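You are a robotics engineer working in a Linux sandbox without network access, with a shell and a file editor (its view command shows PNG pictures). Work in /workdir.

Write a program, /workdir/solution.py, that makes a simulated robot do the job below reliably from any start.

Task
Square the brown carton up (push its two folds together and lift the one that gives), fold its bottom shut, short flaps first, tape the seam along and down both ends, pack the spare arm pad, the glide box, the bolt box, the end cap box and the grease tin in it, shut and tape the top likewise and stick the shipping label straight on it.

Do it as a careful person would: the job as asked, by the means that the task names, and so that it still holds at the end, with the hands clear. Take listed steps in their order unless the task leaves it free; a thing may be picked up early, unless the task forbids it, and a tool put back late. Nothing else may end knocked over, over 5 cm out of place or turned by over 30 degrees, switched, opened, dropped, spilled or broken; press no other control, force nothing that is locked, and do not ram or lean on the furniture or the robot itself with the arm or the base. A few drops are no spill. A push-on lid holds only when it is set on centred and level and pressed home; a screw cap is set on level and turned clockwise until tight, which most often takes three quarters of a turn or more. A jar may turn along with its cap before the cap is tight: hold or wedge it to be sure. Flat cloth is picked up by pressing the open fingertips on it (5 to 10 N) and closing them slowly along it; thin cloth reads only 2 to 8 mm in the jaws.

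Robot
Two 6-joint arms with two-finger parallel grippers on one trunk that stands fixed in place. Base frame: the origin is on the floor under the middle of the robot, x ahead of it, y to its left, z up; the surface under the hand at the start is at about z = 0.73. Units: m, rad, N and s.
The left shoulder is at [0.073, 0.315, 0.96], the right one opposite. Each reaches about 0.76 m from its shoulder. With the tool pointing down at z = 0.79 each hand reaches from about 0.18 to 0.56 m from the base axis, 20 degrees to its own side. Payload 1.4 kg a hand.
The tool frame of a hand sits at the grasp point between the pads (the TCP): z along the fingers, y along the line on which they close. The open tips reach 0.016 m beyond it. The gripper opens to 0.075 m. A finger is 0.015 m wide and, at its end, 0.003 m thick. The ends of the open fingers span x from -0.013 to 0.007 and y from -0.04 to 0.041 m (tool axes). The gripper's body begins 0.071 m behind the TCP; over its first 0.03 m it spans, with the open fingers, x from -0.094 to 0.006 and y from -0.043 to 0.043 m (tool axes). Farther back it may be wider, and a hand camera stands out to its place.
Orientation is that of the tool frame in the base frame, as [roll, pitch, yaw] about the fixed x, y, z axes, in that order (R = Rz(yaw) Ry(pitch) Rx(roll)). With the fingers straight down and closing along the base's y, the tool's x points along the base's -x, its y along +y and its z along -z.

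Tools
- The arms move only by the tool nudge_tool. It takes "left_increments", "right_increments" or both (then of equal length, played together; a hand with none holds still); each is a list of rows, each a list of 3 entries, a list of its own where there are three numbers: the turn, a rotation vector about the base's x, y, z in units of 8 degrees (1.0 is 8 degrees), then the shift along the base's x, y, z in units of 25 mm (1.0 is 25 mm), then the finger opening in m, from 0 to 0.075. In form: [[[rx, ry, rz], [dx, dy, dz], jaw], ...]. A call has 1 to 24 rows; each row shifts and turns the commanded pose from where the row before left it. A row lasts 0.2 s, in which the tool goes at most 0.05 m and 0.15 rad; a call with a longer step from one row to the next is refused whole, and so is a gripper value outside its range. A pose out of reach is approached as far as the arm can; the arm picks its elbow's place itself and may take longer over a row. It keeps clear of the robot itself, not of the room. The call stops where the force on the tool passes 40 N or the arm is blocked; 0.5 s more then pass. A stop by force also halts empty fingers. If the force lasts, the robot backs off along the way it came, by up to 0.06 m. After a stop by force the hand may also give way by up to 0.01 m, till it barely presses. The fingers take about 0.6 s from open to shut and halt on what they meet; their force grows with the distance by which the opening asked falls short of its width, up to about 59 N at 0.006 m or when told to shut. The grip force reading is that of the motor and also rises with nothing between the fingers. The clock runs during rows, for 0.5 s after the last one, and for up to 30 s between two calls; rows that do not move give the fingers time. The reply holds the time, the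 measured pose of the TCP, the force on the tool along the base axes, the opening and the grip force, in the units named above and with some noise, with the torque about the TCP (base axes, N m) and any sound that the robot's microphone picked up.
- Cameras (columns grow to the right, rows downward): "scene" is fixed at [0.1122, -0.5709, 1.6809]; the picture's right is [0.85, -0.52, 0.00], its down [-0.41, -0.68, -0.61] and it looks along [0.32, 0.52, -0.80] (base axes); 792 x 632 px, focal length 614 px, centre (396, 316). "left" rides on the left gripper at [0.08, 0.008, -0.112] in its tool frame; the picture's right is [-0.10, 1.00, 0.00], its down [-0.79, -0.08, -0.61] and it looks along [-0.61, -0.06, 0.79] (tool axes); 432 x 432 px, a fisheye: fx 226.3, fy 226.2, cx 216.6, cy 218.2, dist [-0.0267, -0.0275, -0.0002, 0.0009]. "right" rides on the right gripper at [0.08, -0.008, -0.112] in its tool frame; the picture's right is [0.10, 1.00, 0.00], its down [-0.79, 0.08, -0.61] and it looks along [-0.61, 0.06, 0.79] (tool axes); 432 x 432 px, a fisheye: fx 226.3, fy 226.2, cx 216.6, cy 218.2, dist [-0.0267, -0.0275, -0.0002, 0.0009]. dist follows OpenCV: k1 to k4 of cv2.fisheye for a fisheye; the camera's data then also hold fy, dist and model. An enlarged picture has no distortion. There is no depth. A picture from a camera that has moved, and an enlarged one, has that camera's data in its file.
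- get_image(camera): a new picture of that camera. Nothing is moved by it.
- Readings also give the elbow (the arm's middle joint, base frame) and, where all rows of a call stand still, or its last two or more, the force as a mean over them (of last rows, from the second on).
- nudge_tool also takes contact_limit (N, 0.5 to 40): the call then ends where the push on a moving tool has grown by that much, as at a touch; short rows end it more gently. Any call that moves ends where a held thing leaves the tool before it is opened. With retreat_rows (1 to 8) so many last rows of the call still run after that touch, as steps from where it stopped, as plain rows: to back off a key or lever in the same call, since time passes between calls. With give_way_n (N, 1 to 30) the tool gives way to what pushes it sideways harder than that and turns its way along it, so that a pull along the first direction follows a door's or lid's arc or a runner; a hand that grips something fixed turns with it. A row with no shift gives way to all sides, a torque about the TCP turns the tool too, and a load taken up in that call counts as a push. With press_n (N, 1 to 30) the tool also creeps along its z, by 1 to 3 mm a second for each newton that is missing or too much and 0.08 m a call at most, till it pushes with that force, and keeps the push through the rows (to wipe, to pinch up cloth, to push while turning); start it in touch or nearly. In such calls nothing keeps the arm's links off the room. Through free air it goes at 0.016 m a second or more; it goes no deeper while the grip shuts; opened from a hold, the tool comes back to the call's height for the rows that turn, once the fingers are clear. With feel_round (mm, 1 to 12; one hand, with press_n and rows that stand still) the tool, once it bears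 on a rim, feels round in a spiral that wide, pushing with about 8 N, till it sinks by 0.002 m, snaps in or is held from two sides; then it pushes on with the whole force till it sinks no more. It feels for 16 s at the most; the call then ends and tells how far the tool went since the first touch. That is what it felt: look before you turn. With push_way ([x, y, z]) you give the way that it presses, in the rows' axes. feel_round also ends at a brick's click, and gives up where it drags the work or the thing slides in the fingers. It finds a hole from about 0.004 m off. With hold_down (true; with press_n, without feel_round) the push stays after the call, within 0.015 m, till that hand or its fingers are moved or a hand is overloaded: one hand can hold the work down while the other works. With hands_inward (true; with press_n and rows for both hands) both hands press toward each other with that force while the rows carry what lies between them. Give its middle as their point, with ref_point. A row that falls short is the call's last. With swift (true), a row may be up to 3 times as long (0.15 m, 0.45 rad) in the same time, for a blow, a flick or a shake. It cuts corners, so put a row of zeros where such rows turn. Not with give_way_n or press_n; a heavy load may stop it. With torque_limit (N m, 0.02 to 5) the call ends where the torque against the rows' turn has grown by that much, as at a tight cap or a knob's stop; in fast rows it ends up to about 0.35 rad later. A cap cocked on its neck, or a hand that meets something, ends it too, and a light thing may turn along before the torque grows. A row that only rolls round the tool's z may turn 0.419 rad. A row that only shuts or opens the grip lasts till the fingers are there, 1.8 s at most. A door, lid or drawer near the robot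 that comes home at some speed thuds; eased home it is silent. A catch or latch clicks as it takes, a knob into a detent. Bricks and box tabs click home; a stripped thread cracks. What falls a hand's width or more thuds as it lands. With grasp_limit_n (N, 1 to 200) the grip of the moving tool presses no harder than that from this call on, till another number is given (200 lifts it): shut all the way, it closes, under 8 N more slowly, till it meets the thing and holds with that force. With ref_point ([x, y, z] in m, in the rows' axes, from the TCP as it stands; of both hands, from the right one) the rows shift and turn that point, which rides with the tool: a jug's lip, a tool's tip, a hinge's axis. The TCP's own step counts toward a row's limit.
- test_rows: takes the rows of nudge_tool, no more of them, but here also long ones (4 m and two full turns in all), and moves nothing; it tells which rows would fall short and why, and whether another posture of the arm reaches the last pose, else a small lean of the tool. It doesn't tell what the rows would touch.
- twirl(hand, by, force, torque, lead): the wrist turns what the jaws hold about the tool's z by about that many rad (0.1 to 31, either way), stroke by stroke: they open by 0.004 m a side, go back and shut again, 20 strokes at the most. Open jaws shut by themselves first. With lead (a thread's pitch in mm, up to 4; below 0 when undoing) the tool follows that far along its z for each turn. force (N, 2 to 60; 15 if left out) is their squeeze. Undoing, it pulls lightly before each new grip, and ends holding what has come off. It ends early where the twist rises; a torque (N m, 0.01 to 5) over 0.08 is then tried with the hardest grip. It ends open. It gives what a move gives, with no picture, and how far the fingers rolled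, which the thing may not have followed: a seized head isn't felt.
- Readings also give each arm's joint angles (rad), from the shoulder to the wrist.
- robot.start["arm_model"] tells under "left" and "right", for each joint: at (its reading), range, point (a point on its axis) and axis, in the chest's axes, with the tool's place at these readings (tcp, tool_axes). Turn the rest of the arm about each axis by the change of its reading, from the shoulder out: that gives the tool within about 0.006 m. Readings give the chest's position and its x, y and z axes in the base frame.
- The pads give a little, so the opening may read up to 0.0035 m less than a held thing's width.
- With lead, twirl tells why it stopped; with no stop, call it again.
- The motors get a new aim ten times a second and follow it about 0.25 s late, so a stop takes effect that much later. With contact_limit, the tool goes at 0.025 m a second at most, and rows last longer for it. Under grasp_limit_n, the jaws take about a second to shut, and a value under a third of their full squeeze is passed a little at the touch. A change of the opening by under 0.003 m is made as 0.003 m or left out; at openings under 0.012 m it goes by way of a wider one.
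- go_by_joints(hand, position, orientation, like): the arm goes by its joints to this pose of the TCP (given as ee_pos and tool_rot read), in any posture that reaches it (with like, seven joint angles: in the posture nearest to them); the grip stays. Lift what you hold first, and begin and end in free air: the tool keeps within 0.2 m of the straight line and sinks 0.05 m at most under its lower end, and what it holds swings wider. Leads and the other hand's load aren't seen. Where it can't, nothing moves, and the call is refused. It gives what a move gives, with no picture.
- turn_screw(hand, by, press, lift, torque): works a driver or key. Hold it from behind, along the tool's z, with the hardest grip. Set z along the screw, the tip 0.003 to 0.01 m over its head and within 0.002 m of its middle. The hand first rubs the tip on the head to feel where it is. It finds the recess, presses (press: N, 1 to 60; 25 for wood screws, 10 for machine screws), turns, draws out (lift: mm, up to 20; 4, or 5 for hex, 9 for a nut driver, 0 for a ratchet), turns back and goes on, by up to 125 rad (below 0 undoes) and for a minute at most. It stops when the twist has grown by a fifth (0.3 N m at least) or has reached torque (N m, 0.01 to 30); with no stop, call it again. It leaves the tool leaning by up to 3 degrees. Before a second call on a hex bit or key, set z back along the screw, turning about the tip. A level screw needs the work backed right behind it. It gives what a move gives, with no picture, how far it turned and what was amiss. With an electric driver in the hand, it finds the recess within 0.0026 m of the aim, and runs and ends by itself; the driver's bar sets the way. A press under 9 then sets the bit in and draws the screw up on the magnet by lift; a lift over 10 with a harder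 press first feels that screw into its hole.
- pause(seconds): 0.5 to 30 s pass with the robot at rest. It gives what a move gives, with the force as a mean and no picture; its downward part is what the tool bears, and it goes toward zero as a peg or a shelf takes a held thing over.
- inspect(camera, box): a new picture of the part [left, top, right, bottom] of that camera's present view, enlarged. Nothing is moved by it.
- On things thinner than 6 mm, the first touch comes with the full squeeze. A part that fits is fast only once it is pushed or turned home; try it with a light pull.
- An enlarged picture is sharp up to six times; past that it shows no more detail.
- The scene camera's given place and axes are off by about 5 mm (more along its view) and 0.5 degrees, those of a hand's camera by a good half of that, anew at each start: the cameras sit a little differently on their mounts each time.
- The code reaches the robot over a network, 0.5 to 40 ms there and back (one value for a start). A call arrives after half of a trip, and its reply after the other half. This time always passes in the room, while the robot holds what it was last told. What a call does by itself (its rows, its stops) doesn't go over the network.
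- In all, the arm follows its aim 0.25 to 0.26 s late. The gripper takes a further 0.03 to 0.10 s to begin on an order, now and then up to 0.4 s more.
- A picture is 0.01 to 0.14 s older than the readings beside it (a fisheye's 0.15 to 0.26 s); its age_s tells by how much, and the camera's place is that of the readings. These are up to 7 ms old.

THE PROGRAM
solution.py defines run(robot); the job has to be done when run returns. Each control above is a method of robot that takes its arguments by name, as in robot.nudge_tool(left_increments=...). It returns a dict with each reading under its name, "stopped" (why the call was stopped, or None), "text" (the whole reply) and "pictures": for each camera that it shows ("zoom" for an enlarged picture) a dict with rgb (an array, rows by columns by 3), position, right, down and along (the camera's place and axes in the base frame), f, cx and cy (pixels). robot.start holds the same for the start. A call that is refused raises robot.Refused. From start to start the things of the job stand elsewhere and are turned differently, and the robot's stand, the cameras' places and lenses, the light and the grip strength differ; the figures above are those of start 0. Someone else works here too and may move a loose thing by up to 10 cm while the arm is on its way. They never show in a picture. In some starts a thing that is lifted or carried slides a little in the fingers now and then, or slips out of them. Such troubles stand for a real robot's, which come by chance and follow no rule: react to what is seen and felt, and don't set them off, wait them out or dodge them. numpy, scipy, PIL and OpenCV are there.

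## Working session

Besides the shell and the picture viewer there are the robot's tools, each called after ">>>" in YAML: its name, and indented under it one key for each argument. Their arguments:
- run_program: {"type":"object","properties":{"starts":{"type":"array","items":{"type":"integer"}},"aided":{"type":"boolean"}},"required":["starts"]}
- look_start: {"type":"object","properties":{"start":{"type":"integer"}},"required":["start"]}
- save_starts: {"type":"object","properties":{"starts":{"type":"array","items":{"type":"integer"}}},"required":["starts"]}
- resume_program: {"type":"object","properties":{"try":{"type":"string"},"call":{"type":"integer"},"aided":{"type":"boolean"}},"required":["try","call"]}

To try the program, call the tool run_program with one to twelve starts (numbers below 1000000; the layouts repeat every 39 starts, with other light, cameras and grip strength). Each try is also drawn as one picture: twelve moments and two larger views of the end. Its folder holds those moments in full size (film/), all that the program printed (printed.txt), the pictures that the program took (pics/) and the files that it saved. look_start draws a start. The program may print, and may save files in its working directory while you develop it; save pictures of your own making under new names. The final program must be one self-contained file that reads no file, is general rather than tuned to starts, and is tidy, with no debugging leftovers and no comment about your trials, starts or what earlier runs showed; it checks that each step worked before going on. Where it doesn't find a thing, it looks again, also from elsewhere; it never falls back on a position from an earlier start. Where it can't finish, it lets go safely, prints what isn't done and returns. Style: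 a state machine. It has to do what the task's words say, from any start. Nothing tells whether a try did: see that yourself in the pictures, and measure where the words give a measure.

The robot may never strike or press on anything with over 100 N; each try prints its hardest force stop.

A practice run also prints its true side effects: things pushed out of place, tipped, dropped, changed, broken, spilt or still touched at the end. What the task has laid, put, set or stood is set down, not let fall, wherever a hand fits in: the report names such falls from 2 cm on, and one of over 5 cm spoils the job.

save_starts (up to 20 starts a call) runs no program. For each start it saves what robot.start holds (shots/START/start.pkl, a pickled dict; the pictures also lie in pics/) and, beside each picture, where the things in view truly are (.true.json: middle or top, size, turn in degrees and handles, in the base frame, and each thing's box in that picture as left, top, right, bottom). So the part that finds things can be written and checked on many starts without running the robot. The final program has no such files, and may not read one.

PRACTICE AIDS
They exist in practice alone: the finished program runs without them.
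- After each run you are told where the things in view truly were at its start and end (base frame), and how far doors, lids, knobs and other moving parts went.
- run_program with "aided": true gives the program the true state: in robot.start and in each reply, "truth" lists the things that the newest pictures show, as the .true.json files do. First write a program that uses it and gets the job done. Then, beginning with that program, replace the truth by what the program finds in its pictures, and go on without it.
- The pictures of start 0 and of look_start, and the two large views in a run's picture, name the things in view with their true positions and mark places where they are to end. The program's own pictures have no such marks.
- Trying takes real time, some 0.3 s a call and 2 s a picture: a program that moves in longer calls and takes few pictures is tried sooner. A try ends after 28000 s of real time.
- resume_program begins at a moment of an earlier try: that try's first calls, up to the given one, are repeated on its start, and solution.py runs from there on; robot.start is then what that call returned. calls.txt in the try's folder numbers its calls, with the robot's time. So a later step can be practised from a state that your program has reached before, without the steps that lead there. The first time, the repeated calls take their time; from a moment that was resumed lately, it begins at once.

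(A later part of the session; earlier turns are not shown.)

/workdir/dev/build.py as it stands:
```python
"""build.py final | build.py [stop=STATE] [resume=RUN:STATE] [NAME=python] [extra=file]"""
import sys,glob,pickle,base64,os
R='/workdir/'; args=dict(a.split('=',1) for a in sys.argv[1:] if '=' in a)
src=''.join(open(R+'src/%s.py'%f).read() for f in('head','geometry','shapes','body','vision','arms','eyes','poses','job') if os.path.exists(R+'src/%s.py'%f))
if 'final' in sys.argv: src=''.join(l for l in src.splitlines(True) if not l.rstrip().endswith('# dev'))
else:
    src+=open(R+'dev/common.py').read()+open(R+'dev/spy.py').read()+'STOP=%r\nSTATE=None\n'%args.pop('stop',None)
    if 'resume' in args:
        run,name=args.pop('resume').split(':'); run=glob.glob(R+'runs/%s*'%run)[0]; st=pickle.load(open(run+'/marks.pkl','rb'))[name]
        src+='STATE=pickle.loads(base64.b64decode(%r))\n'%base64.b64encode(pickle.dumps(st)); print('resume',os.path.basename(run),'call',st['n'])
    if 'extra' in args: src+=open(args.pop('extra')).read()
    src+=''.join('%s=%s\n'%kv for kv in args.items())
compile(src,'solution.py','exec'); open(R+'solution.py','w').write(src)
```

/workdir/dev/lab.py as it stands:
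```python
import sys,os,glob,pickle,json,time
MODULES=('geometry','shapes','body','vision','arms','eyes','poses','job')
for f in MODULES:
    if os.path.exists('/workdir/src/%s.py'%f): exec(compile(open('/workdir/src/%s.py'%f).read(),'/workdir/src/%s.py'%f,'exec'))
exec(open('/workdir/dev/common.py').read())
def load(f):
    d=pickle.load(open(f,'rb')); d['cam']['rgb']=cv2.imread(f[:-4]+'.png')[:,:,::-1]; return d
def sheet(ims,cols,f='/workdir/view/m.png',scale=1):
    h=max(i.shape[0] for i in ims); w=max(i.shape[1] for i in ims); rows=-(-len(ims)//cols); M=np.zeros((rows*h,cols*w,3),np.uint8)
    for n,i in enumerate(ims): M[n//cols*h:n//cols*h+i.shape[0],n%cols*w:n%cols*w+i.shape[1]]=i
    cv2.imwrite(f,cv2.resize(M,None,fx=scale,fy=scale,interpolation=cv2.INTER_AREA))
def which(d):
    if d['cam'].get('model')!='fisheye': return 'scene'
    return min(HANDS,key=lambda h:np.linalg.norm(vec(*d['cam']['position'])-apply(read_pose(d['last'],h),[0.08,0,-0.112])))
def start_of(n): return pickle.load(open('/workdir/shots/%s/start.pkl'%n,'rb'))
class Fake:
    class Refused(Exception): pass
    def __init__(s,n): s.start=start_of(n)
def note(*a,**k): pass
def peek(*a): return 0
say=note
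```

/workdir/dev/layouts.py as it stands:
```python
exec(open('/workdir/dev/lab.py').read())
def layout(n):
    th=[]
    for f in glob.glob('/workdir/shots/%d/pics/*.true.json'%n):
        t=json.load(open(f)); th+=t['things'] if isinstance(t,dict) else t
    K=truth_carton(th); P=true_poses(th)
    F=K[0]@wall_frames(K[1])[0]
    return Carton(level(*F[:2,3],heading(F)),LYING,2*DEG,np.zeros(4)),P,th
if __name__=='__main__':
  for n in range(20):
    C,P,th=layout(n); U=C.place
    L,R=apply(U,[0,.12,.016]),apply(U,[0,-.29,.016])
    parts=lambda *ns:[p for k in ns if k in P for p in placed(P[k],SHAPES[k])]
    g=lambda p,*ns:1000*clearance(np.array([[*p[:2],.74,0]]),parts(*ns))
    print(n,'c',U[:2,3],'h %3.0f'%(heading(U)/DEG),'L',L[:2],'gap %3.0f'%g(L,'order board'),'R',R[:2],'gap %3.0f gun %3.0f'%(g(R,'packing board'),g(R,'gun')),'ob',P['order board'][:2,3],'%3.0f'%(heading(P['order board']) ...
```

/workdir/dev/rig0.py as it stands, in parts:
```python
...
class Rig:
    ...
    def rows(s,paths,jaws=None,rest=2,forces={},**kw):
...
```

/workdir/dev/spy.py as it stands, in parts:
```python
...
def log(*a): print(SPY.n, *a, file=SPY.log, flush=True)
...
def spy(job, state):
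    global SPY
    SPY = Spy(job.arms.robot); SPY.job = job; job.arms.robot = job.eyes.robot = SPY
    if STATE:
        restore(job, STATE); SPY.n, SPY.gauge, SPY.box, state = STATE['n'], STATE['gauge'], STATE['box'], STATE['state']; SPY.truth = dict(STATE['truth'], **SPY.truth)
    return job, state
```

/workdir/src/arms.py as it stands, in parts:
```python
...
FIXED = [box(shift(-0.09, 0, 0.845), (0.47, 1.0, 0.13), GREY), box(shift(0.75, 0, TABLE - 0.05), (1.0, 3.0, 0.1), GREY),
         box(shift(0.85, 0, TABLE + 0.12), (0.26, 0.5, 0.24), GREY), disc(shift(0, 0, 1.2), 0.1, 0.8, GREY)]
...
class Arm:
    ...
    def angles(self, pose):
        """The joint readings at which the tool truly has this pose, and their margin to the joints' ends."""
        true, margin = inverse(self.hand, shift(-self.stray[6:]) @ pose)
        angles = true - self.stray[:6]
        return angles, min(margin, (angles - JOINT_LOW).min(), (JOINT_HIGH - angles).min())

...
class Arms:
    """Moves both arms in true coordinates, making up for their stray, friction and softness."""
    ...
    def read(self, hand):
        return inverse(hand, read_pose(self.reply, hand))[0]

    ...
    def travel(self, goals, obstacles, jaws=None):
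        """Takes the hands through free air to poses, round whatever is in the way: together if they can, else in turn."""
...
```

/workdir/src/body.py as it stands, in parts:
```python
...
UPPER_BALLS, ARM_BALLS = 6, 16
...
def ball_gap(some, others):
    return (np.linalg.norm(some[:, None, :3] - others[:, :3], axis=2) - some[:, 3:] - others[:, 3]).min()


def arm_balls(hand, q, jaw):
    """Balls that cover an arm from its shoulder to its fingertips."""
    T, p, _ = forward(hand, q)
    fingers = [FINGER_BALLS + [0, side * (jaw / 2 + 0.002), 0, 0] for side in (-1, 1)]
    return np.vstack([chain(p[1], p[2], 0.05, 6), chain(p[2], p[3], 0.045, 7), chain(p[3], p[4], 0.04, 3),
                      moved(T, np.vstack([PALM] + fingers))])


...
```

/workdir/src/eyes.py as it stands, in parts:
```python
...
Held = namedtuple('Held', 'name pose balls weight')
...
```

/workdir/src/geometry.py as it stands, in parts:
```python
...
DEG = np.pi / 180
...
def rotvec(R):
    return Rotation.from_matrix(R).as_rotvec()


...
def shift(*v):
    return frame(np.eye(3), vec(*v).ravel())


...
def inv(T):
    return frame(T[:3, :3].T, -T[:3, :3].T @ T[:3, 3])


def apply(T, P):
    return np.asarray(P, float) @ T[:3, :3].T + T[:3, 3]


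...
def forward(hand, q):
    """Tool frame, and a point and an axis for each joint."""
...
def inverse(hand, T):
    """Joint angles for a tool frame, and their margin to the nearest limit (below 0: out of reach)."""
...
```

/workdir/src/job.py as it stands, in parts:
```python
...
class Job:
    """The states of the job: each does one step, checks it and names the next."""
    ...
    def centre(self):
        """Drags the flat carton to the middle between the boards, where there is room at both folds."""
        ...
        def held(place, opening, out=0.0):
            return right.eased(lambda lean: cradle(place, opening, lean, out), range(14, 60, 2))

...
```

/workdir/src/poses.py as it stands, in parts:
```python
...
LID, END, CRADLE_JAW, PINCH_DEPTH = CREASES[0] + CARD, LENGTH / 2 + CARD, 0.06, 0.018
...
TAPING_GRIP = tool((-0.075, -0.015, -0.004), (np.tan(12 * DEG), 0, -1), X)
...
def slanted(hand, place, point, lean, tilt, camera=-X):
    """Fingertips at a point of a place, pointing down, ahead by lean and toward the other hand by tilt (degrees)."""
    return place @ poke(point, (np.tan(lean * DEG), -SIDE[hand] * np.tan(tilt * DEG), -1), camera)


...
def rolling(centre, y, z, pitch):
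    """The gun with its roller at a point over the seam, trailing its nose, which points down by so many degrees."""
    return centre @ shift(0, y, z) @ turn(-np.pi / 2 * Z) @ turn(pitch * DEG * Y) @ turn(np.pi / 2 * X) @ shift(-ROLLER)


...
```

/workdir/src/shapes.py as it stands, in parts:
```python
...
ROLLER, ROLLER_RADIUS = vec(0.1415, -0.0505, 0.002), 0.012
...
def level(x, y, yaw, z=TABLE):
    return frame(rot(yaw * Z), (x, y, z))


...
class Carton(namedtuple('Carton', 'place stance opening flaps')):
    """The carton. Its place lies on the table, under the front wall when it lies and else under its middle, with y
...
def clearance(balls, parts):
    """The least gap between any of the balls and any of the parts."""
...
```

```bash
cd /workdir; R=066 dev/l 2 230 | tail -75; tail -8 runs/066_start2/calls.txt | cut -c1-300; cat dev/dry.py
```

```text
162    bend 142 148 T[0.397 -0.049 0.866] a[0.00 -0.00 -1.00] b47 tilt -0 open 87.8 bot -2/138/0/139 top 1/0/0/-0 F [-2 2 -3] [ 1 -2 -2]
164    bend 147 152 T[0.398 -0.049 0.866] a[0.00 -0.00 -1.00] b47 tilt -0 open 87.8 bot 0/143/0/143 top 1/0/0/-0 F [-2 2 -3] [ 1 -2 -2]
166    bend 147 152 T[0.398 -0.049 0.866] a[-0.00 -0.00 -1.00] b47 tilt 0 open 87.8 bot 0/143/0/144 top 1/0/0/-0 F [-2 2 -3] [ 1 -2 -2]
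168    bend 148 153 T[0.397 -0.049 0.867] a[0.00 -0.00 -1.00] b47 tilt -0 open 87.8 bot 0/143/0/146 top 1/0/0/-0 F [-2 2 -3] [ 1 -2 -2]
170    held T[0.397 -0.048 0.867] a[0.01 -0.00 -1.00] b47 tilt -0 open 87.6 bot 0/143/0/150 top 1/0/0/-0 F [-2 3 -3] [ 1 -1 -2]
174 carton met [0.61] at 0.395 -0.047 46 open 88 flaps 2/94/-1/92 err [ 0.1 -0.7 0.8] -0.3 tilt -0 open 87.7 bot 0/93/-1/94 top 1/0/0/-0
174 == fold_long t=256
178 carton met [0.51] at 0.394 -0.046 46 open 88 flaps 1/94/-1/94 err [-1.6 0.4 0.7] 0.2 tilt -0 open 87.7 bot 0/93/-1/94 top 1/0/0/-0
182    stroke 34 10 T[0.396 -0.048 0.866] a[-0.00 -0.00 -1.00] b48 tilt -0 open 87.7 bot 11/93/33/94 top 0/0/0/-0 F [-4 -3 -2] [2 1 2]
187    stroke 30 50 T[0.396 -0.047 0.866] a[-0.00 0.00 -1.00] b48 tilt 0 open 87.7 bot 47/93/27/93 top 0/0/0/-0 F [-3 -4 -3] [ 3 2 -2]
190    stroke 50 52 T[0.394 -0.048 0.866] a[-0.00 -0.00 -1.00] b49 tilt 0 open 88.1 bot 51/89/42/91 top 2/0/0/-0 F [-4 -5 -4] [ 3 2 -1]
193    stroke 90 90 T[0.396 -0.046 0.866] a[-0.00 -0.00 -1.00] b49 tilt 0 open 88.1 bot 90/90/90/91 top -0/0/0/-0 F [ 1 -2 -8] [ 1 0 -4]
198 carton met [0.35 0.54] at 0.395 -0.045 49 open 88 flaps 55/91/55/90 err [-0.1 2.1 0.7] -0.2 tilt 0 open 88.0 bot 53/89/53/91 top 1/0/0/-0
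198 == tape t=294
203 find met [0.46] gun at 0.378 -0.475 0.770 43 err 2.6 -0.3 -0.9 mm -0.2 deg
210    grip r dp [ 1 -1 1] F [ 0.1 -0. -0.1] jaw 21.7
216 held met 0.32 moved [ 1.7 -0.2 -0.1] turned [-0. -1.1 -0.5] gun at 0.560 -0.183 1.023 -20 err 1.9 1.6 1.2 mm -32.7 deg
216 carton met [0.56] at 0.394 -0.043 49 open 88 flaps 53/91/51/90 err [-0.7 3.6 0.8] -0.3 tilt 0 open 88.0 bot 53/89/53/91 top 1/0/0/-0
221 held met 0.32 moved [ 0.1 0.3 -0.7] turned [-0. -0.2 -0.1] gun at 0.560 -0.183 1.025 -13 err 1.3 0.4 0.4 mm -23.8 deg
221 carton met [0.47] at 0.394 -0.039 48 open 88 flaps 90/90/89/90 err [-2.2 6.8 0.9] -1.0 tilt 0 open 87.8 bot 90/90/90/91 top 1/0/0/-0
225   roll at [ 1. -139. 4.] steer -1 F [ 0.3 3.1 -0.6] heard 
226    ! nudge_tool {'heard': 'rip'}
226   roll at [ 1. -135. 4.] steer -1 F [-0. 5.8 0.1] heard rip
227   roll at [ -0. -134. 9.] steer -1 F [-1.1 5.8 1.3] heard 
228    ! nudge_tool {'heard': 'rip'}
228   roll at [ -1. -134. 19.] steer 0 F [-0.5 5.8 0.9] heard rip
229   roll at [ -1. -134. 27.] steer 0 F [-0.8 5.8 1.1] heard 
230    ! nudge_tool {'heard': 'rip'}
230   roll at [ -1. -133. 38.] steer 0 F [-0.4 5.8 0.8] heard rip
231    ! nudge_tool {'heard': 'rip'}
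231   roll at [ 6. -127. 59.] steer -3 F [-0.3 5. -0.7] heard rip
232   roll at [ 2. -128. 63.] steer -4 F [-2. 0.2 0.5] heard 
233   roll at [ -2. -128. 72.] steer -3 F [-0.5 -0.2 -0.1] heard 
234   roll at [ -0. -115. 74.] steer -3 F [ 0.9 -0.3 -1.5] heard 
235    ! nudge_tool {'heard': 'rip'}
235   roll at [ -10. -101. 61.] steer 2 F [-0.1 0.4 -6.4] heard rip
236   roll at [ -6. -94. 61.] steer 5 F [ 0.9 0.6 -7.3] heard 
237   roll at [ -5. -86. 61.] steer 8 F [ 1.3 0.8 -7.7] heard 
238    ! nudge_tool {'heard': 'rip'}
238   roll at [ -2. -75. 62.] steer 9 F [ 1.1 0.7 -7.4] heard rip
239   roll at [ -1. -65. 62.] steer 9 F [ 1.4 0.8 -7.9] heard 
240    ! nudge_tool {'heard': 'rip'}
240   roll at [ -0. -56. 61.] steer 9 F [ 1.2 0.8 -7.9] heard rip
241   roll at [ 0. -44. 62.] steer 9 F [ 0.8 0.7 -7.4] heard 
242    ! nudge_tool {'heard': 'rip'}
242   roll at [ 1. -35. 62.] steer 9 F [ 1.2 0.7 -7.9] heard rip
243   roll at [ 0. -25. 62.] steer 9 F [ 1.4 0.7 -8.2] heard 
244    ! nudge_tool {'heard': 'rip'}
244   roll at [ 1. -15. 62.] steer 8 F [ 1. 0.8 -7.7] heard rip
245   roll at [ 0. -4. 62.] steer 8 F [ 1. 0.8 -7.7] heard 
250 held met 0.32 moved [-0.2 0. -2.4] turned [-0. -1.6 -0.3] gun at 0.424 -0.060 1.076 -40 err -0.8 0.4 -1.0 mm 0.3 deg
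250 carton met [0.41 0.42] at 0.395 -0.043 49 open 88 flaps 91/90/88/90 err [0.2 2.8 0.7] 0.1 tilt 0 open 87.9 bot 90/90/90/91 top 1/0/1/-0
253    ! nudge_tool {'heard': 'rip'}
253   roll at [ 4. 13. 63.] steer 7 F [-0.2 0.3 -6.5] heard rip
254    ! nudge_tool {'heard': 'rip'}
254   roll at [-0. 24. 63.] steer 7 F [ 0.8 0.1 -7.4] heard rip
255   roll at [-1. 33. 63.] steer 7 F [ 1.9 -0.2 -8.6] heard 
256   roll at [ 3. 42. 62.] steer 6 F [ 1.7 -0.4 -8.7] heard 
257    ! nudge_tool {'heard': 'rip'}
257   roll at [ 4. 52. 62.] steer 4 F [ 1. -0. -7.3] heard rip
258   roll at [ 3. 63. 61.] steer 3 F [ 0.8 -0. -6.9] heard 
259    ! nudge_tool {'heard': 'rip'}
259   roll at [ 2. 74. 61.] steer 2 F [ 0.7 -0.1 -6.8] heard rip
260   roll at [ 2. 84. 61.] steer 1 F [ 0.7 -0. -6.8] heard 
261    ! nudge_tool {'heard': 'rip'}
261   roll at [ 1. 93. 62.] steer 0 F [ 1.3 -0.3 -7.2] heard rip
262   roll at [ 1. 103. 61.] steer 0 F [ 1.1 -0.2 -7.1] heard 
263    ! nudge_tool {'heard': 'rip'}
263   roll at [ 1. 112. 61.] steer -1 F [ 0.3 0.6 -5.9] heard rip
264   roll at [ 0. 122. 61.] steer -1 F [ 0.5 0.1 -7.1] heard 
265   roll at [ -1. 117. 66.] steer 0 F [-0.1 -0.1 0. ] heard 
266   roll at [ -2. 130. 68.] steer 1 F [-0. 0. 0.5] heard 
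267    ! nudge_tool {'right hand out of reach, approached as far as the arm can': "row 1 (row 1: the arm would meet the robot's body; short by 0.019 m and 0.035 rad)"}
268    TROUBLE tape a hand fell short of its place T[0.394 -0.047 0.866] a[-0.00 0.00 -1.00] b49 tilt 0 open 87.9 bot 90/90/90/91 top 1/0/0/-0 F [ -1 0 -12] [ 0 -1 -3]
271    ! nudge_tool {'right hand out of reach, approached as far as the arm can': "row 1 (row 1: the arm would meet the robot's body; short by 0.019 m and 0.017 rad)"}
264 378.6 s nudge_tool
265 379.9 s nudge_tool
266 381.1 s nudge_tool
267 381.8 s nudge_tool
268 381.8 s inspect
269 382.8 s nudge_tool
270 384.6 s nudge_tool
271 385.3 s nudge_tool
"""dry run of job states on a saved layout with a perfect fake robot and perfect eyes; reports reach margins and clearances"""
exec(open('/workdir/dev/layouts.py').read().split("if __name__")[0])
class Ideal:
    class Refused(Exception): pass
    def __init__(s,n): s.start=start_of(n); s.calls=0; s.rows=0; s.width=0.003
    def reply(s):
        r={'stopped':None,'text':''}
        for h in HANDS:
            a=s.arms[h]; T=forward(h,a.angles(a.goal)[0])[0]
            r[h+'_ee_pos']=T[:3,3]; r[h+'_tool_rot']=Rotation.from_matrix(T[:3,:3]).as_euler('xyz'); r[h+'_opening']=max(a.jaw,s.width); r['heard']='rip, snap' if 0 else None; r[h+'_joint angles']=0
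        return r
    def nudge_tool(s,**k): s.calls+=1; s.rows+=len(next(iter(k.values()))); return s.reply()
    def pause(s,**k): return s.reply()
    go_by_joints=pause
def fine(jaw):
    zs=np.linspace(0.016,-0.07,12); far=np.interp(-zs,-FINGER[:,0],FINGER[:,1]); th=np.interp(-zs,-FINGER[:,0],FINGER[:,2])
    return np.array([(x,sd*(jaw/2+k*t),z,0) for z,f,t in zip(zs,far,th) for x in np.linspace(f,0.006,4) for sd in(-1,1) for k in(0,1)])
def dry(n):
    C,P,th=layout(n); r=Ideal(n); j=Job(r); r.arms=j.arms; j.eyes.things=dict(P); j.eyes.carton=C
    j.eyes.look=lambda *c:[]; j.eyes.overlook=lambda *a:[]; j.eyes.first_look=j.eyes.find_small_things=lambda v:0; j.eyes.calibrate=lambda *a:1
    def find(views,guesses=None,**k):
        if guesses: j.eyes.carton=guesses[{'squeeze':1,'square_up':2,'fold_long':1}.get(j.state,0)]
        return j.eyes.carton
    j.eyes.find_carton=find; j.eyes.find_held=lambda *a:0
    def findthing(name,views): r.width=HANDLING.get(name,[0.003])[0]; return j.eyes.things[name]
    j.eyes.find=findthing
    for k in('order board','packing board','gun','feeder','label'):
        if k in P: j.eyes.things[k]=slid(P[k],(0,0,-np.pi*np.round(heading(P[k])/np.pi)))
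    play=j.arms.play; j.worst={}; j.tag=''
    def watch(paths,jaws=None,*a,**k):
        A=j.arms; n=max(map(len,paths.values())); line=sys._getframe(1)
        while 'job.py' not in line.f_code.co_filename or line.f_code.co_name in('travel','park'): line=line.f_back
        around=j.eyes.parts('carton',*[x.held.name for x in A.arm.values() if x.held],*j.ignore,*{'take':[line.f_locals.get('name')],'put':[line.f_locals.get('name')]+(['packing board'] if line.f_locals.get('name')=='gun' else []),'put_gun':['gun'],'pack':j.packed+[line.f_locals.get('name')],'label':['label'],'press_label':['label']}.get(line.f_code.co_name,[]),*(['order board']+list(ITEMS) if j.state.endswith('board') and line.f_code.co_name in('haul','drag') else []))
        for i in range(n):
            T={h:paths[h][min(i,len(paths[h])-1)] if h in paths else A[h].goal for h in HANDS}; q={h:A[h].angles(T[h]) for h in HANDS}
            jw={h:np.atleast_1d((jaws or {}).get(h,A[h].jaw)) for h in HANDS}; jw={h:v[min(i,len(v)-1)] for h,v in jw.items()}
            B={h:A[h].balls(q[h][0],jw[h]) for h in HANDS}; w={}; pts={}
            for h in HANDS:
                w['reach '+h[0]]=q[h][1]; pts[h]=np.vstack([B[h][UPPER_BALLS:ARM_BALLS+len(PALM)],moved(T[h],fine(jw[h])),B[h][ARM_BALLS+len(PALM)+2*len(FINGER_BALLS):]]); w['around '+h[0]]=clearance(pts[h],around); w['trunk '+h[0]]=clearance(B[h][UPPER_BALLS:],FIXED[:1])
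                w['table '+h[0]]=clearance(B[h][UPPER_BALLS:ARM_BALLS+len(PALM)],FIXED[1:2]); w['self '+h[0]]=ball_gap(B[h][:UPPER_BALLS],B[h][ARM_BALLS:])
            w['arms']=ball_gap(B['left'],B['right'])
            for key,v in w.items():
                if v<j.worst.get(key,(9,))[0]:
                    why=''; h={'l':'left','r':'right'}.get(key[-1])
                    if 'reach' in key: d=np.r_[q[h][0]-JOINT_LOW,JOINT_HIGH-q[h][0]]; why=' %s%d'%('-+'[d.argmin()//6],d.argmin()%6) if d.min()<v+1e-6 else ' far'
                    if 'around' in key and v<0.004: b=pts[h]; near=min((k for k in j.eyes.things if any(p.pose is not None and np.allclose(p.pose,placed(j.eyes.things[k],SHAPES[k])[0].pose) for p in around)),key=lambda k:clearance(b,placed(j.eyes.things[k],SHAPES[k]))); why=' '+near[:7]
                    j.worst[key]=(v,line.f_lineno,why)
        return play(paths,jaws,*a,**k)
    j.arms.play=watch; j.ignore=()
    return j
def report(j,n,state):
    bad={k:v for k,v in j.worst.items() if v[0]<(0.04 if 'reach' in k else 0.03 if 'trunk' in k else 0.004)}; j.worst={}
    if bad: print(n,state,'; '.join('%s %.3f@%d%s'%(k,*v) for k,v in bad.items()))
def go(n,stop=None):
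    j=dry(n); st='survey'
    while st and st!=stop:
        j.state=st
        try: nxt=getattr(j,st)()
        except Trouble as t:
            import traceback; print(n,st,'TROUBLE',t,[f.lineno for f in traceback.extract_tb(t.__traceback__) if 'job.py' in f.filename]); return j
        report(j,n,st); st=nxt
    return j
if __name__=='__main__' and len(sys.argv)>1:
    for n in sys.argv[1:]: j=go(int(n)); print(n,'calls',j.arms.robot.calls,'rows',j.arms.robot.rows)
```

```bash
cd /workdir; R=066 dev/l '5|6|19' 230 'ninety|shifted|alone|114|over |bend|held|TROUBLE|==|stroke' ; cat dev/x_probe2.py | head -60
```

```text
## 066_start19
20 == turn_gun t=30
32 held met 0.37 moved [10.5 1. 9.2] turned [ 0.1 1.1 -0.2] gun at 0.366 -0.311 0.808 74 err 1.2 -11.6 -11.1 mm 0.1 deg
39 == centre t=62
57 == squeeze t=80
68 clamp left [-32.1 129.1 1. ] right [ -32.4 -285.6 8.9] floor -0.13 over 9.01 span 414.75
93 == square_up t=117
107    ninety T[0.565 0.167 0.819] a[0.98 -0.21 -0.00] b-12 tilt 1 open 86.0 bot 0/0/0/-0 top 0/0/0/-0 F [ 1 0 -3] [ 0 2 -2]
111    shifted T[0.535 0.048 0.818] a[0.98 -0.18 -0.00] b-10 tilt 0 open 85.4 bot 0/0/0/-0 top 0/0/0/-0 F [ 1 -2 2] [ 0 2 -7]
114    alone T[0.535 0.049 0.818] a[0.98 -0.18 0.00] b-10 tilt 0 open 85.8 bot 0/0/0/-0 top 0/0/0/-0 F [ 0 1 -1] [ 0 2 -7]
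116    114 T[0.545 0.097 0.813] a[0.98 -0.18 0.00] b-10 tilt -0 open 110.7 bot 0/0/0/-0 top 0/0/0/-0 F [ 0 0 -1] [ 0 -1 -5]
118    over T[0.553 0.121 0.793] a[0.98 -0.19 0.00] b-11 tilt -0 open 135.0 bot 0/0/0/-0 top 0/0/0/-0 F [ 0 0 -1] [ 1 -1 -4]
123 == stand_up t=156
149 == fold_short t=199
158    bend 145 147 T[0.409 0.046 0.866] a[0.00 0.00 -1.00] b60 tilt 0 open 87.3 bot -1/143/0/134 top 0/0/0/-0 F [-2 2 -2] [ 2 0 -5]
160    bend 153 148 T[0.409 0.046 0.866] a[0.00 0.00 -1.00] b60 tilt 0 open 87.3 bot -1/150/0/134 top 0/0/0/-0 F [-1 2 -2] [ 2 -1 -5]
162    held T[0.409 0.046 0.866] a[0.00 0.00 -1.00] b60 tilt -0 open 87.3 bot -1/152/0/135 top 0/0/0/-0 F [-1 2 -2] [ 2 -1 -6]
166 == fold_long t=248
174    stroke 34 10 T[0.410 0.041 0.866] a[-0.00 -0.00 -1.00] b61 tilt 0 open 90.4 bot 10/93/25/83 top 1/0/0/-0 F [-1 -6 -5] [ 1 4 -1]
179    stroke 30 50 T[0.419 0.052 0.866] a[-0.00 -0.00 -1.00] b63 tilt -0 open 90.2 bot 19/93/24/83 top -0/0/0/-0 F [-3 -5 -3] [ 3 9 -5]
182    stroke 50 52 T[0.416 0.064 0.866] a[-0.00 -0.00 -1.00] b69 tilt 0 open 90.8 bot 16/93/31/84 top 1/0/0/-0 F [ -1 -10 -7] [ 3 9 -4]
185    stroke 90 90 T[0.430 0.123 0.866] a[-0.00 0.00 -1.00] b79 tilt 0 open 89.9 bot 12/115/38/86 top -2/0/2/-0 F [-1 0 -1] [-1 1 -3]
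191    TROUBLE fold_long a long flap didn't fold T[0.429 0.125 0.866] a[-0.00 -0.00 -1.00] b78 tilt 0 open 89.9 bot 7/93/38/86 top -1/0/2/-0 F [ 0 0 -1] [0 0 0]
204    bend 139 157 T[0.434 0.224 0.868] a[0.01 0.00 -1.00] b95 tilt -1 open 90.8 bot 5/125/86/86 top -1/0/2/-0 F [-2 -1 -4] [0 0 0]
206    bend 152 157 T[0.429 0.223 0.872] a[0.05 0.00 -1.00] b95 tilt -3 open 90.9 bot 5/132/89/86 top -0/0/2/-0 F [-1 -2 -6] [ 0 -1 0]
208    held T[0.427 0.222 0.874] a[0.06 0.01 -1.00] b95 tilt -4 open 91.1 bot 5/134/90/86 top -0/0/2/-0 F [-1 -1 -4] [0 0 0]
212 == fold_long t=350
220    stroke 34 10 T[0.430 0.229 0.866] a[-0.00 -0.00 -1.00] b91 tilt 0 open 88.9 bot 5/93/55/88 top -0/0/1/0 F [0 0 0] [-1 0 0]
225    stroke 30 50 T[0.423 0.263 0.866] a[0.00 -0.00 -1.00] b84 tilt -0 open 89.6 bot 7/92/53/88 top -0/0/1/0 F [-1 -1 0] [ 0 1 -1]
228    stroke 50 52 T[0.422 0.263 0.866] a[-0.00 -0.00 -1.00] b84 tilt 0 open 89.6 bot 7/92/53/88 top -0/0/1/0 F [ 1 0 -1] [ 0 1 -1]
231    stroke 90 90 T[0.431 0.265 0.866] a[-0.00 -0.00 -1.00] b85 tilt 0 open 92.0 bot 4/92/53/86 top -0/0/1/0 F [ 8 0 -15] [-1 4 -6]
237    TROUBLE fold_long a long flap didn't fold T[0.430 0.263 0.866] a[-0.00 -0.00 -1.00] b85 tilt -0 open 91.8 bot 7/92/52/86 top 1/0/1/0 F [ 0 0 -1] [ 0 -1 0]
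## 066_start5
20 == turn_gun t=30
33 held met 0.09 moved [-1.9 -0.7 2.1] turned [-0.1 0.8 -0.2] gun at 0.404 -0.477 0.837 44 err -1.7 -1.0 37.8 mm 1.0 deg
41 == centre t=63
62 == squeeze t=84
73 clamp left [-30.5 130.6 1.2] right [ -37.6 -281.8 2.2] floor -0.73 over 2.94 span 412.36
75 clamp left [-30.5 130.6 1.2] right [ -36.2 -281.1 8.5] floor -0.73 over 9.22 span 411.69
100 == square_up t=125
114    ninety T[0.557 0.050 0.819] a[1.00 -0.06 -0.01] b-4 tilt 0 open 86.5 bot 0/0/0/-0 top 0/0/0/-0 F [ 0 0 -4] [ 1 2 -3]
118    shifted T[0.551 -0.035 0.820] a[1.00 -0.03 -0.00] b-2 tilt 1 open 83.4 bot 0/0/0/-0 top 0/0/0/-0 F [-1 -1 3] [ 0 3 -7]
121    alone T[0.550 0.002 0.808] a[1.00 -0.05 0.00] b-3 tilt -2 open 53.8 bot 0/0/0/-0 top 0/0/0/-0 F [0 0 0] [ 0 0 -2]
123    114 T[0.553 0.047 0.804] a[1.00 -0.04 0.00] b-2 tilt 0 open 56.3 bot 0/0/0/-0 top 0/0/0/-0 F [0 0 1] [-1 2 -2]
125    over T[0.558 0.112 0.784] a[0.99 -0.10 0.00] b-6 tilt 0 open 35.9 bot 0/0/0/-0 top 0/0/0/-0 F [0 0 1] [ 1 3 -2]
131    TROUBLE square_up can't make out the carton T[0.558 0.106 0.773] a[0.99 -0.11 -0.00] b-6 tilt 0 open 27.6 bot 0/1/0/-0 top 0/0/0/-0 F [0 0 1] [0 0 2]
140    TROUBLE square_up can't make out the carton T[0.558 0.092 0.746] a[1.00 -0.09 -0.00] b-5 tilt 0 open 8.3 bot 0/0/0/-0 top 0/0/0/-0 F [0 1 1] [ 0 -1 1]
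## 066_start6
20 == turn_gun t=31
33 held met 0.56 moved [-4. 1.2 5.8] turned [ 0.3 0.4 -0.6] gun at 0.391 -0.306 0.813 72 err 5.4 2.3 -5.3 mm 0.6 deg
41 == centre t=65
59 == squeeze t=83
70 clamp left [-33.1 127.8 2.1] right [ -28.1 -281.3 14.8] floor 1.23 over 13.58 span 409.18
72 clamp left [-33.1 127.8 2.1] right [ -26.4 -279.6 15.9] floor 1.23 over 14.71 span 407.41
74 clamp left [-33. 127.9 2.1] right [ -27.7 -281.3 11.7] floor 1.23 over 10.51 span 409.19
99 == square_up t=128
112    ninety T[0.559 0.191 0.819] a[1.00 -0.02 -0.00] b-1 tilt 0 open 86.0 bot 0/0/0/-0 top 0/0/0/-0 F [ 1 0 -4] [ 0 2 -2]
116    shifted T[0.558 0.043 0.818] a[1.00 0.01 -0.00] b1 tilt 0 open 81.3 bot 0/0/0/-0 top 0/0/0/-0 F [ 0 -2 4] [ 0 3 -7]
119    alone T[0.550 0.093 0.800] a[1.00 0.00 0.00] b0 tilt -0 open 51.4 bot 0/0/0/-0 top 0/0/0/-0 F [0 0 0] [ 0 -1 -2]
121    114 T[0.542 0.132 0.771] a[1.00 -0.06 0.00] b-3 tilt 0 open 26.2 bot 0/0/0/-0 top 0/0/0/-0 F [ 0 -1 0] [ 1 1 -2]
123    over T[0.542 0.132 0.771] a[1.00 -0.06 0.00] b-3 tilt 0 open 26.2 bot 0/0/0/-0 top 0/0/0/-0 F [0 0 0] [ 2 1 -3]
129    TROUBLE square_up the carton doesn't stay square T[0.542 0.132 0.771] a[1.00 -0.06 0.00] b-3 tilt 0 open 26.2 bot 0/0/0/-0 top 0/0/0/-0 F [0 0 1] [-1 -1 2]
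147    ninety T[0.550 0.202 0.819] a[1.00 -0.02 -0.00] b-1 tilt 1 open 87.6 bot 0/0/0/-0 top 0/0/0/-0 F [ 1 0 -6] [ 0 1 -2]
151    shifted T[0.540 0.052 0.818] a[1.00 0.02 -0.00] b1 tilt 0 open 85.6 bot 0/0/0/-0 top 0/0/0/-0 F [ 1 -2 1] [-1 2 -7]
154    alone T[0.539 0.054 0.818] a[1.00 0.02 -0.00] b1 tilt 0 open 85.7 bot 0/0/0/-0 top 1/0/0/-0 F [ 0 0 -3] [-1 1 -7]
156    114 T[0.538 0.096 0.811] a[1.00 0.02 0.00] b1 tilt 0 open 113.8 bot 0/0/0/-0 top 1/0/0/-0 F [ 0 0 -3] [-2 -2 -3]
158    over T[0.539 0.122 0.793] a[1.00 0.02 -0.00] b1 tilt -0 open 135.0 bot 0/0/0/-0 top 1/0/0/-0 F [ 0 0 -3] [ 1 -1 -4]
163 == stand_up t=222
189 == fold_short t=266
198    bend 145 141 T[0.411 0.042 0.866] a[0.00 0.00 -1.00] b59 tilt -0 open 87.7 bot -1/145/1/129 top 1/0/0/-0 F [-2 2 -1] [ 1 -1 -4]
200    bend 147 141 T[0.411 0.042 0.866] a[0.00 0.00 -1.00] b59 tilt -0 open 87.8 bot -2/148/1/130 top 1/0/0/-0 F [-2 2 -3] [ 3 -1 -6]
202    bend 147 142 T[0.411 0.042 0.866] a[0.00 0.00 -1.00] b59 tilt 0 open 87.8 bot -2/148/1/130 top 1/0/0/-0 F [-2 2 -3] [ 3 -2 -4]
204    bend 148 143 T[0.411 0.042 0.866] a[0.00 0.00 -1.00] b59 tilt -0 open 87.8 bot -2/148/1/130 top 1/0/0/-0 F [-2 2 -3] [ 3 -3 -3]
206    held T[0.411 0.042 0.866] a[0.00 0.00 -1.00] b59 tilt -0 open 87.9 bot -2/148/1/130 top 1/0/0/-0 F [-2 3 -3] [ 3 -3 -4]
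210 == fold_long t=318
218    stroke 34 10 T[0.406 0.041 0.866] a[-0.00 -0.00 -1.00] b58 tilt -0 open 90.5 bot 10/90/17/79 top 1/0/1/-0 F [-1 -8 -7] [2 3 1]
223    stroke 30 50 T[0.428 0.056 0.866] a[-0.00 -0.00 -1.00] b66 tilt -0 open 90.4 bot 12/90/18/80 top -4/0/7/-0 F [-3 -6 -4] [ 3 10 -7]
226    stroke 50 52 T[0.423 0.067 0.866] a[0.00 -0.00 -1.00] b72 tilt -0 open 90.7 bot 12/90/21/81 top -2/0/7/-0 F [ -2 -11 -7] [ 3 10 -5]
229    stroke 90 90 T[0.433 0.089 0.862] a[-0.00 -0.00 -1.00] b72 tilt 0 open 91.5 bot 9/90/34/83 top -18/-0/7/-0 F [ 6 -14 -19] [ 1 9 -13]
235    TROUBLE fold_long a long flap didn't fold T[0.448 0.134 0.866] a[-0.00 0.00 -1.00] b73 tilt 0 open 90.8 bot 2/90/42/86 top -18/-1/7/-0 F [0 0 0] [ 0 -1 1]
248    bend 139 143 T[0.467 0.229 0.869] a[0.03 -0.00 -1.00] b93 tilt -2 open 89.1 bot 2/128/88/86 top -6/-1/7/1 F [-2 0 -3] [ 0 -1 0]
250    bend 152 145 T[0.460 0.228 0.874] a[0.07 0.00 -1.00] b93 tilt -4 open 89.1 bot 2/133/90/86 top -6/-1/7/1 F [-1 0 -4] [-2 -2 0]
252    bend 152 146 T[0.460 0.228 0.874] a[0.08 0.00 -1.00] b93 tilt -4 open 89.1 bot 2/134/90/86 top -6/-1/7/1 F [-2 0 -4] [-1 -2 0]
254    bend 152 146 T[0.460 0.228 0.874] a[0.08 0.00 -1.00] b93 tilt -4 open 89.1 bot 2/134/90/86 top -6/-1/7/1 F [-2 0 -4] [-1 -2 0]
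256    held T[0.459 0.228 0.875] a[0.08 -0.00 -1.00] b93 tilt -5 open 89.2 bot 2/134/90/86 top -6/-1/7/1 F [-2 0 -3] [-2 -2 0]
260 == fold_long t=425
268    stroke 34 10 T[0.458 0.233 0.866] a[0.00 -0.00 -1.00] b86 tilt -0 open 88.7 bot 2/90/53/88 top -6/-1/7/1 F [-1 0 2] [ 0 -1 1]
273    stroke 30 50 T[0.464 0.266 0.872] a[-0.01 -0.08 -1.00] b83 tilt -0 open 89.2 bot 3/90/53/88 top -5/-1/7/1 F [-3 0 3] [-1 -1 0]
276    stroke 50 52 T[0.464 0.265 0.872] a[-0.01 -0.08 -1.00] b83 tilt 0 open 89.2 bot 3/90/53/88 top -5/-1/7/1 F [0 0 0] [-1 -1 0]
279    stroke 90 90 T[0.468 0.273 0.866] a[-0.00 -0.01 -1.00] b85 tilt -0 open 90.8 bot 2/115/52/87 top -5/-1/7/1 F [-1 0 -2] [-1 -2 0]
284 == tape t=466
298    TROUBLE tape a hand can't reach its place T[0.466 0.272 0.866] a[0.00 0.00 -1.00] b85 tilt -0 open 90.7 bot 2/90/52/87 top -5/-1/7/1 F [0 0 0] [ 0 0 -1]
303    TROUBLE tape a hand can't reach its place T[0.466 0.272 0.866] a[-0.00 0.00 -1.00] b85 tilt 0 open 90.7 bot 2/90/52/87 top -5/-1/7/1 F [0 0 1] [0 1 2]

def run(robot):
    job=Job(robot); spy(job,''); A=job.arms; rng=np.random.default_rng(int(robot.start['left_ee_pos'][0]*1e4))
    A.travel(dict(left=slanted('left',np.eye(4),(0.42,0.2,0.95),20,0),right=slanted('right',np.eye(4),(0.3,-0.6,0.98),14,0)),[])
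    q0=inverse('left',A['left'].told)[0]; data=[]
    while len(data)<330:
        z=unit(vec(rng.uniform(-0.3,1.2),rng.uniform(-1,1),rng.uniform(-1,-0.1))); p=vec(rng.uniform(.36,.46),rng.uniform(-0.15,0.4),rng.uniform(.76,1.0))
        T=tool(p,z,-X)@turn(rng.uniform(-2,2)*Z); q,m=inverse('left',T)
        if m<0.1 or clearance(arm_balls('left',q,0.04)[UPPER_BALLS:],FIXED[:1])<0.09: continue
        P=[shift(-0.01*k*X)@T for k in range(20)]; Q=[inverse('left',a) for a in P]
        n=next((i for i,a in enumerate(Q) if a[1]<0.03),20)
        if n<5 or clearance(arm_balls('left',Q[n-1][0],0.04)[UPPER_BALLS:],FIXED[:1])>0.04: continue
        poses=[forward('left',a)[0] for a in np.linspace(q0,q,5)[1:4]]+P[:n]; rows=[]; last=A['left'].told
        for T in poses:
            rows.append([(rotvec(T[:3,:3]@last[:3,:3].T)/(8*DEG)).tolist(),((T-last)[:3,3]/0.025).tolist(),0.04]); last=T
        try: data.append((poses,robot.test_rows(left_increments=rows)['text']))
        except robot.Refused as e: log(e)
    pickle.dump(data,open('data.pkl','wb'))
```

```bash
cd /workdir; cat > /tmp/a.py <<'E'
exec(open('/workdir/dev/lab.py').read())
np.set_printoptions(precision=3,suppress=True,linewidth=200)
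d=pickle.load(open(glob.glob('runs/066_start2/n0250_carton.pkl')[0],'rb')); st=d['state']
C=Carton(*st['carton']); held=Held(*st['held']['right']); print(st['arms']['right']['stray'])
r=Fake(2); A=Arms(r); a=A['right']; a.__dict__.update(st['arms']['right']); a.held=held
wall,top=END+ROLLER_RADIUS,LID+ROLLER_RADIUS
for y,z,p in [(0.115,top,36),(0.117,top,36),(END+.006,top+.002,34),(wall+.002,LID+.002,32),(wall+.002,LID-.008,32),(wall,-.003,38),(wall,-.003,60),(wall+.002,LID+.002,40),(wall+.002,LID+.002,25)]:
    T=rolling(C.centre(),y,z,p)@inv(held.pose); q,m=a.angles(T); B=arm_balls('right',q,0.022); _,P,_=forward('right',q)
    print(y,z,p,'q',q,'m %.2f'%m,'bar %.3f'%clearance(B[UPPER_BALLS:],FIXED[:1]),'mast %.3f'%clearance(B[UPPER_BALLS:],FIXED[3:]),'self %.3f'%ball_gap(B[:UPPER_BALLS],B[ARM_BALLS:]),'tcp',T[:3,3],'cam',apply(T,[.092,0,-.124]),'kn',P[4],'wr',P[3],'el',P[2])
E
python3 /tmp/a.py; ls runs/066_start2 | head -40; ls runs/066_start2/film
```

```text
[ 0.005  0.003  0.001  0.031 -0.006 -0.07   0.007  0.003 -0.001]
0.115 0.06699999999999999 36 q [ 1.616  0.17   1.876 -0.239 -0.971 -0.652] m 0.56 bar 0.117 mast -0.048 self 0.215 tcp [0.198 0.149 1.09 ] cam [0.137 0.012 1.055] kn [0.043 0.082 1.144] wr [0.046 0.01  1.161] el [ 0.057 -0.235  1.22 ]
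0.117 0.06699999999999999 36 q [ 1.62   0.176  1.869 -0.236 -0.975 -0.65 ] m 0.56 bar 0.117 mast -0.049 self 0.215 tcp [0.197 0.15  1.09 ] cam [0.135 0.013 1.055] kn [0.041 0.083 1.144] wr [0.045 0.011 1.161] el [ 0.057 -0.234  1.22 ]
0.13 0.06899999999999999 34 q [ 1.656  0.234  1.821 -0.242 -1.015 -0.675] m 0.51 bar 0.115 mast -0.056 self 0.215 tcp [0.183 0.163 1.086] cam [0.122 0.025 1.053] kn [0.026 0.096 1.138] wr [0.032 0.025 1.156] el [ 0.053 -0.219  1.217]
0.138 0.056999999999999995 32 q [ 1.68   0.296  1.826 -0.308 -1.045 -0.706] m 0.48 bar 0.099 mast -0.067 self 0.216 tcp [0.174 0.172 1.068] cam [0.113 0.033 1.037] kn [0.015 0.106 1.118] wr [0.023 0.035 1.136] el [ 0.049 -0.204  1.213]
0.138 0.04699999999999999 32 q [ 1.68   0.308  1.851 -0.346 -1.045 -0.706] m 0.48 bar 0.089 mast -0.067 self 0.217 tcp [0.174 0.172 1.058] cam [0.113 0.033 1.027] kn [0.015 0.107 1.108] wr [0.023 0.035 1.126] el [ 0.049 -0.201  1.212]
0.136 -0.003 38 q [ 1.641  0.287  1.987 -0.445 -0.988 -0.597] m 0.54 bar 0.051 mast -0.053 self 0.223 tcp [0.187 0.16  1.025] cam [0.124 0.023 0.989] kn [0.032 0.091 1.082] wr [0.037 0.02  1.101] el [ 0.053 -0.205  1.213]
0.136 -0.003 60 q [ 1.439 -0.03   2.071 -0.208 -0.71  -0.261] m 0.82 bar 0.086 mast 0.009 self 0.219 tcp [0.24  0.112 1.07 ] cam [ 0.165 -0.013  1.019] kn [0.103 0.026 1.147] wr [ 0.094 -0.045  1.166] el [ 0.062 -0.288  1.224]
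0.138 0.056999999999999995 40 q [ 1.631  0.188  1.827 -0.181 -0.971 -0.561] m 0.56 bar 0.115 mast -0.051 self 0.220 tcp [0.19  0.157 1.09 ] cam [0.126 0.022 1.053] kn [0.037 0.087 1.149] wr [0.041 0.016 1.168] el [ 0.056 -0.231  1.219]
0.138 0.056999999999999995 25 q [ 1.713  0.395  1.827 -0.443 -1.098 -0.85 ] m 0.43 bar 0.083 mast -0.076 self 0.212 tcp [0.162 0.183 1.047] cam [0.104 0.042 1.022] kn [-0.     0.121  1.087] wr [0.01  0.049 1.103] el [ 0.043 -0.18   1.204]
calls.txt
film
film.png
log.txt
marks.pkl
n0020_survey.pkl
n0023_find.pkl
n0034_held.pkl
n0042_find.pkl
n0043_carton.pkl
n0047_carton.pkl
n0059_carton.pkl
n0063_carton.pkl
n0097_carton.pkl
n0101_carton.pkl
n0126_carton.pkl
n0131_carton.pkl
n0153_carton.pkl
n0157_carton.pkl
n0174_carton.pkl
n0178_carton.pkl
n0198_carton.pkl
n0203_find.pkl
n0216_carton.pkl
n0216_held.pkl
n0221_carton.pkl
n0221_held.pkl
n0250_carton.pkl
n0250_held.pkl
pics
printed.txt
solution.py
00_0s.png
01_20s.png
02_52s.png
03_70s.png
04_88s.png
05_116s.png
06_136s.png
07_175s.png
08_207s.png
09_266s.png
10_343s.png
11_385s.png
```

View /workdir/runs/066_start2/film/11_385s.png

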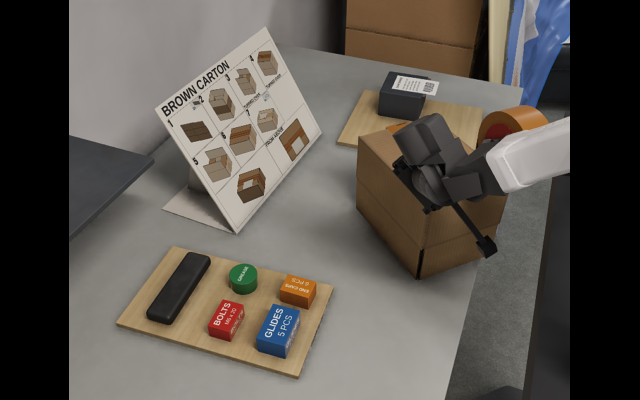

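```bash
cd /workdir; cat > dev/x_probe3.py <<'E'

def run(robot):
    job=Job(robot); spy(job,''); A=job.arms; rng=np.random.default_rng(int(robot.start['left_ee_pos'][0]*1e4))
    A.travel(dict(right=slanted('right',np.eye(4),(0.42,-0.2,1.0),20,0),left=slanted('left',np.eye(4),(0.3,0.6,0.98),14,0)),[])
    q0=inverse('right',A['right'].told)[0]; data=[]
    while len(data)<200:
        c=level(0.52,rng.uniform(-0.14,0.1),rng.uniform(30,70)*DEG,rng.uniform(0.76,0.9))
        T=rolling(c,0.136,rng.uniform(0,0.06),rng.uniform(25,60))@TAPING_GRIP
        P=[shift(-0.01*k*X)@T for k in range(23)]; Q=[inverse('right',a) for a in P]; q,m=Q[0]
        if m<0.1: continue
        n=next((i for i,a in enumerate(Q) if a[1]<0.03),23)
        if n<12: continue
        poses=[forward('right',(q0+q)/2)[0]]+P[:n]; rows=[]; last=A['right'].told
        for T in poses:
            rows.append([(rotvec(T[:3,:3]@last[:3,:3].T)/(8*DEG)).tolist(),((T-last)[:3,3]/0.025).tolist(),0.022]); last=T
        try: data.append((poses,robot.test_rows(right_increments=rows)['text']))
        except robot.Refused as e: log(e)
    pickle.dump(data,open('data.pkl','wb'))
E
python3 dev/build.py extra=dev/x_probe3.py
```

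```text
(no output)
```

>>> run_program:
  starts: [2]
  aided: true

```text
start 2: the program ran to its end; ended at 9 s after 201 calls; force stops 0; side effects: none; picture: runs/067_start2/film.png
truly, at the start (base frame, m): brown carton middle [0.418, 0.022, 0.732], turned -82.0 degrees; spare arm pad middle [0.763, 0.298, 0.754], turned -86.0 degrees; brown carton inside top [0.374, 0.016, 0.818], turned -82.0 degrees; glide box middle [0.551, 0.322, 0.761], turned -86.0 degrees; bolt box middle [0.645, 0.334, 0.757], turned -86.0 degrees; end cap box middle [0.558, 0.227, 0.759], turned 4.0 degrees; grease tin middle [0.662, 0.24, 0.757], turned -86.0 degrees; shipping label middle [0.533, -0.491, 0.817], turned -86.0 degrees; brown carton back bottom flap middle [0.347, -0.159, 0.742], turned to 0.0 degrees (shut 90.0, open 0.0); brown carton back wall middle [0.44, -0.146, 0.742], turned to 178.0 degrees (shut 90.0, open 0.0); brown carton front bottom flap middle [0.325, 0.01, 0.732], turned to 0.0 degrees (shut 90.0, open 0.0); brown carton left bottom flap middle [0.324, 0.045, 0.739], turned to 0.0 degrees (shut 90.0, open 0.0); teal work t-shirt middle [0.477, 0.622, 0.774], its own corners (two of the hem, then the upper outer ends) [[0.383, 0.614, 0.734], [0.488, 0.642, 0.732], [0.397, 0.494, 0.742], [0.408, 0.682, 0.731]], the middle of its top edge [0.588, 0.59, 0.734], 12% lying open; brown carton left wall middle [0.413, 0.057, 0.739], turned to 2.0 degrees (shut 90.0, open 0.0); brown carton back top flap middle [0.533, -0.134, 0.742], turned to 0.0 degrees (shut 90.0, open 0.0); brown carton front top flap middle [0.511, 0.035, 0.732], turned to 0.0 degrees (shut 90.0, open 0.0)
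truly, at the end (base frame, m): brown carton middle [0.418, 0.022, 0.732], turned -82.0 degrees; spare arm pad middle [0.763, 0.298, 0.754], turned -86.0 degrees; brown carton inside top [0.374, 0.016, 0.818], turned -82.0 degrees; glide box middle [0.551, 0.322, 0.761], turned -86.0 degrees; bolt box middle [0.645, 0.334, 0.757], turned -86.0 degrees; end cap box middle [0.558, 0.227, 0.759], turned 4.0 degrees; grease tin middle [0.662, 0.24, 0.757], turned -86.0 degrees; shipping label middle [0.533, -0.491, 0.817], turned -86.0 degrees; brown carton back wall middle [0.44, -0.146, 0.742], turned to 178.0 degrees (shut 90.0, open 0.0); brown carton back bottom flap middle [0.347, -0.159, 0.742], turned to 0.0 degrees (shut 90.0, open 0.0); teal work t-shirt middle [0.477, 0.622, 0.774], its own corners (two of the hem, then the upper outer ends) [[0.383, 0.614, 0.734], [0.488, 0.642, 0.732], [0.397, 0.494, 0.742], [0.408, 0.682, 0.731]], the middle of its top edge [0.588, 0.59, 0.734], 12% lying open; red tape gun middle [0.5, -0.338, 0.771], turned 4.0 degrees; brown carton back top flap middle [0.533, -0.134, 0.742], turned to 0.0 degrees (shut 90.0, open 0.0); brown carton front bottom flap middle [0.325, 0.01, 0.732], turned to 0.0 degrees (shut 90.0, open 0.0); packing board middle [0.513, -0.422, 0.736], turned -86.0 degrees; brown carton left wall middle [0.413, 0.057, 0.739], turned to 2.0 degrees (shut 90.0, open 0.0)
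truly, parts that move: brown carton back bottom flap turns from 90 (shut) to 0 (open) degrees: 0 at the start, 0 to 0 on the way, 0 at the end; brown carton back wall turns from 90 (shut) to 0 (open) degrees: 178 at the start, 178 to 178 on the way, 178 at the end; brown carton front bottom flap turns from 90 (shut) to 0 (open) degrees: 0 at the start, 0 to 0 on the way, 0 at the end; brown carton left bottom flap turns from 90 (shut) to 0 (open) degrees: 0 at the start, 0 to 0 on the way, 0 at the end; brown carton left wall turns from 90 (shut) to 0 (open) degrees: 2 at the start, 2 to 2 on the way, 2 at the end; brown carton back top flap turns from 90 (shut) to 0 (open) degrees: 0 at the start, 0 to 0 on the way, 0 at the end; brown carton front top flap turns from 90 (shut) to 0 (open) degrees: 0 at the start, 0 to 0 on the way, 0 at the end
```

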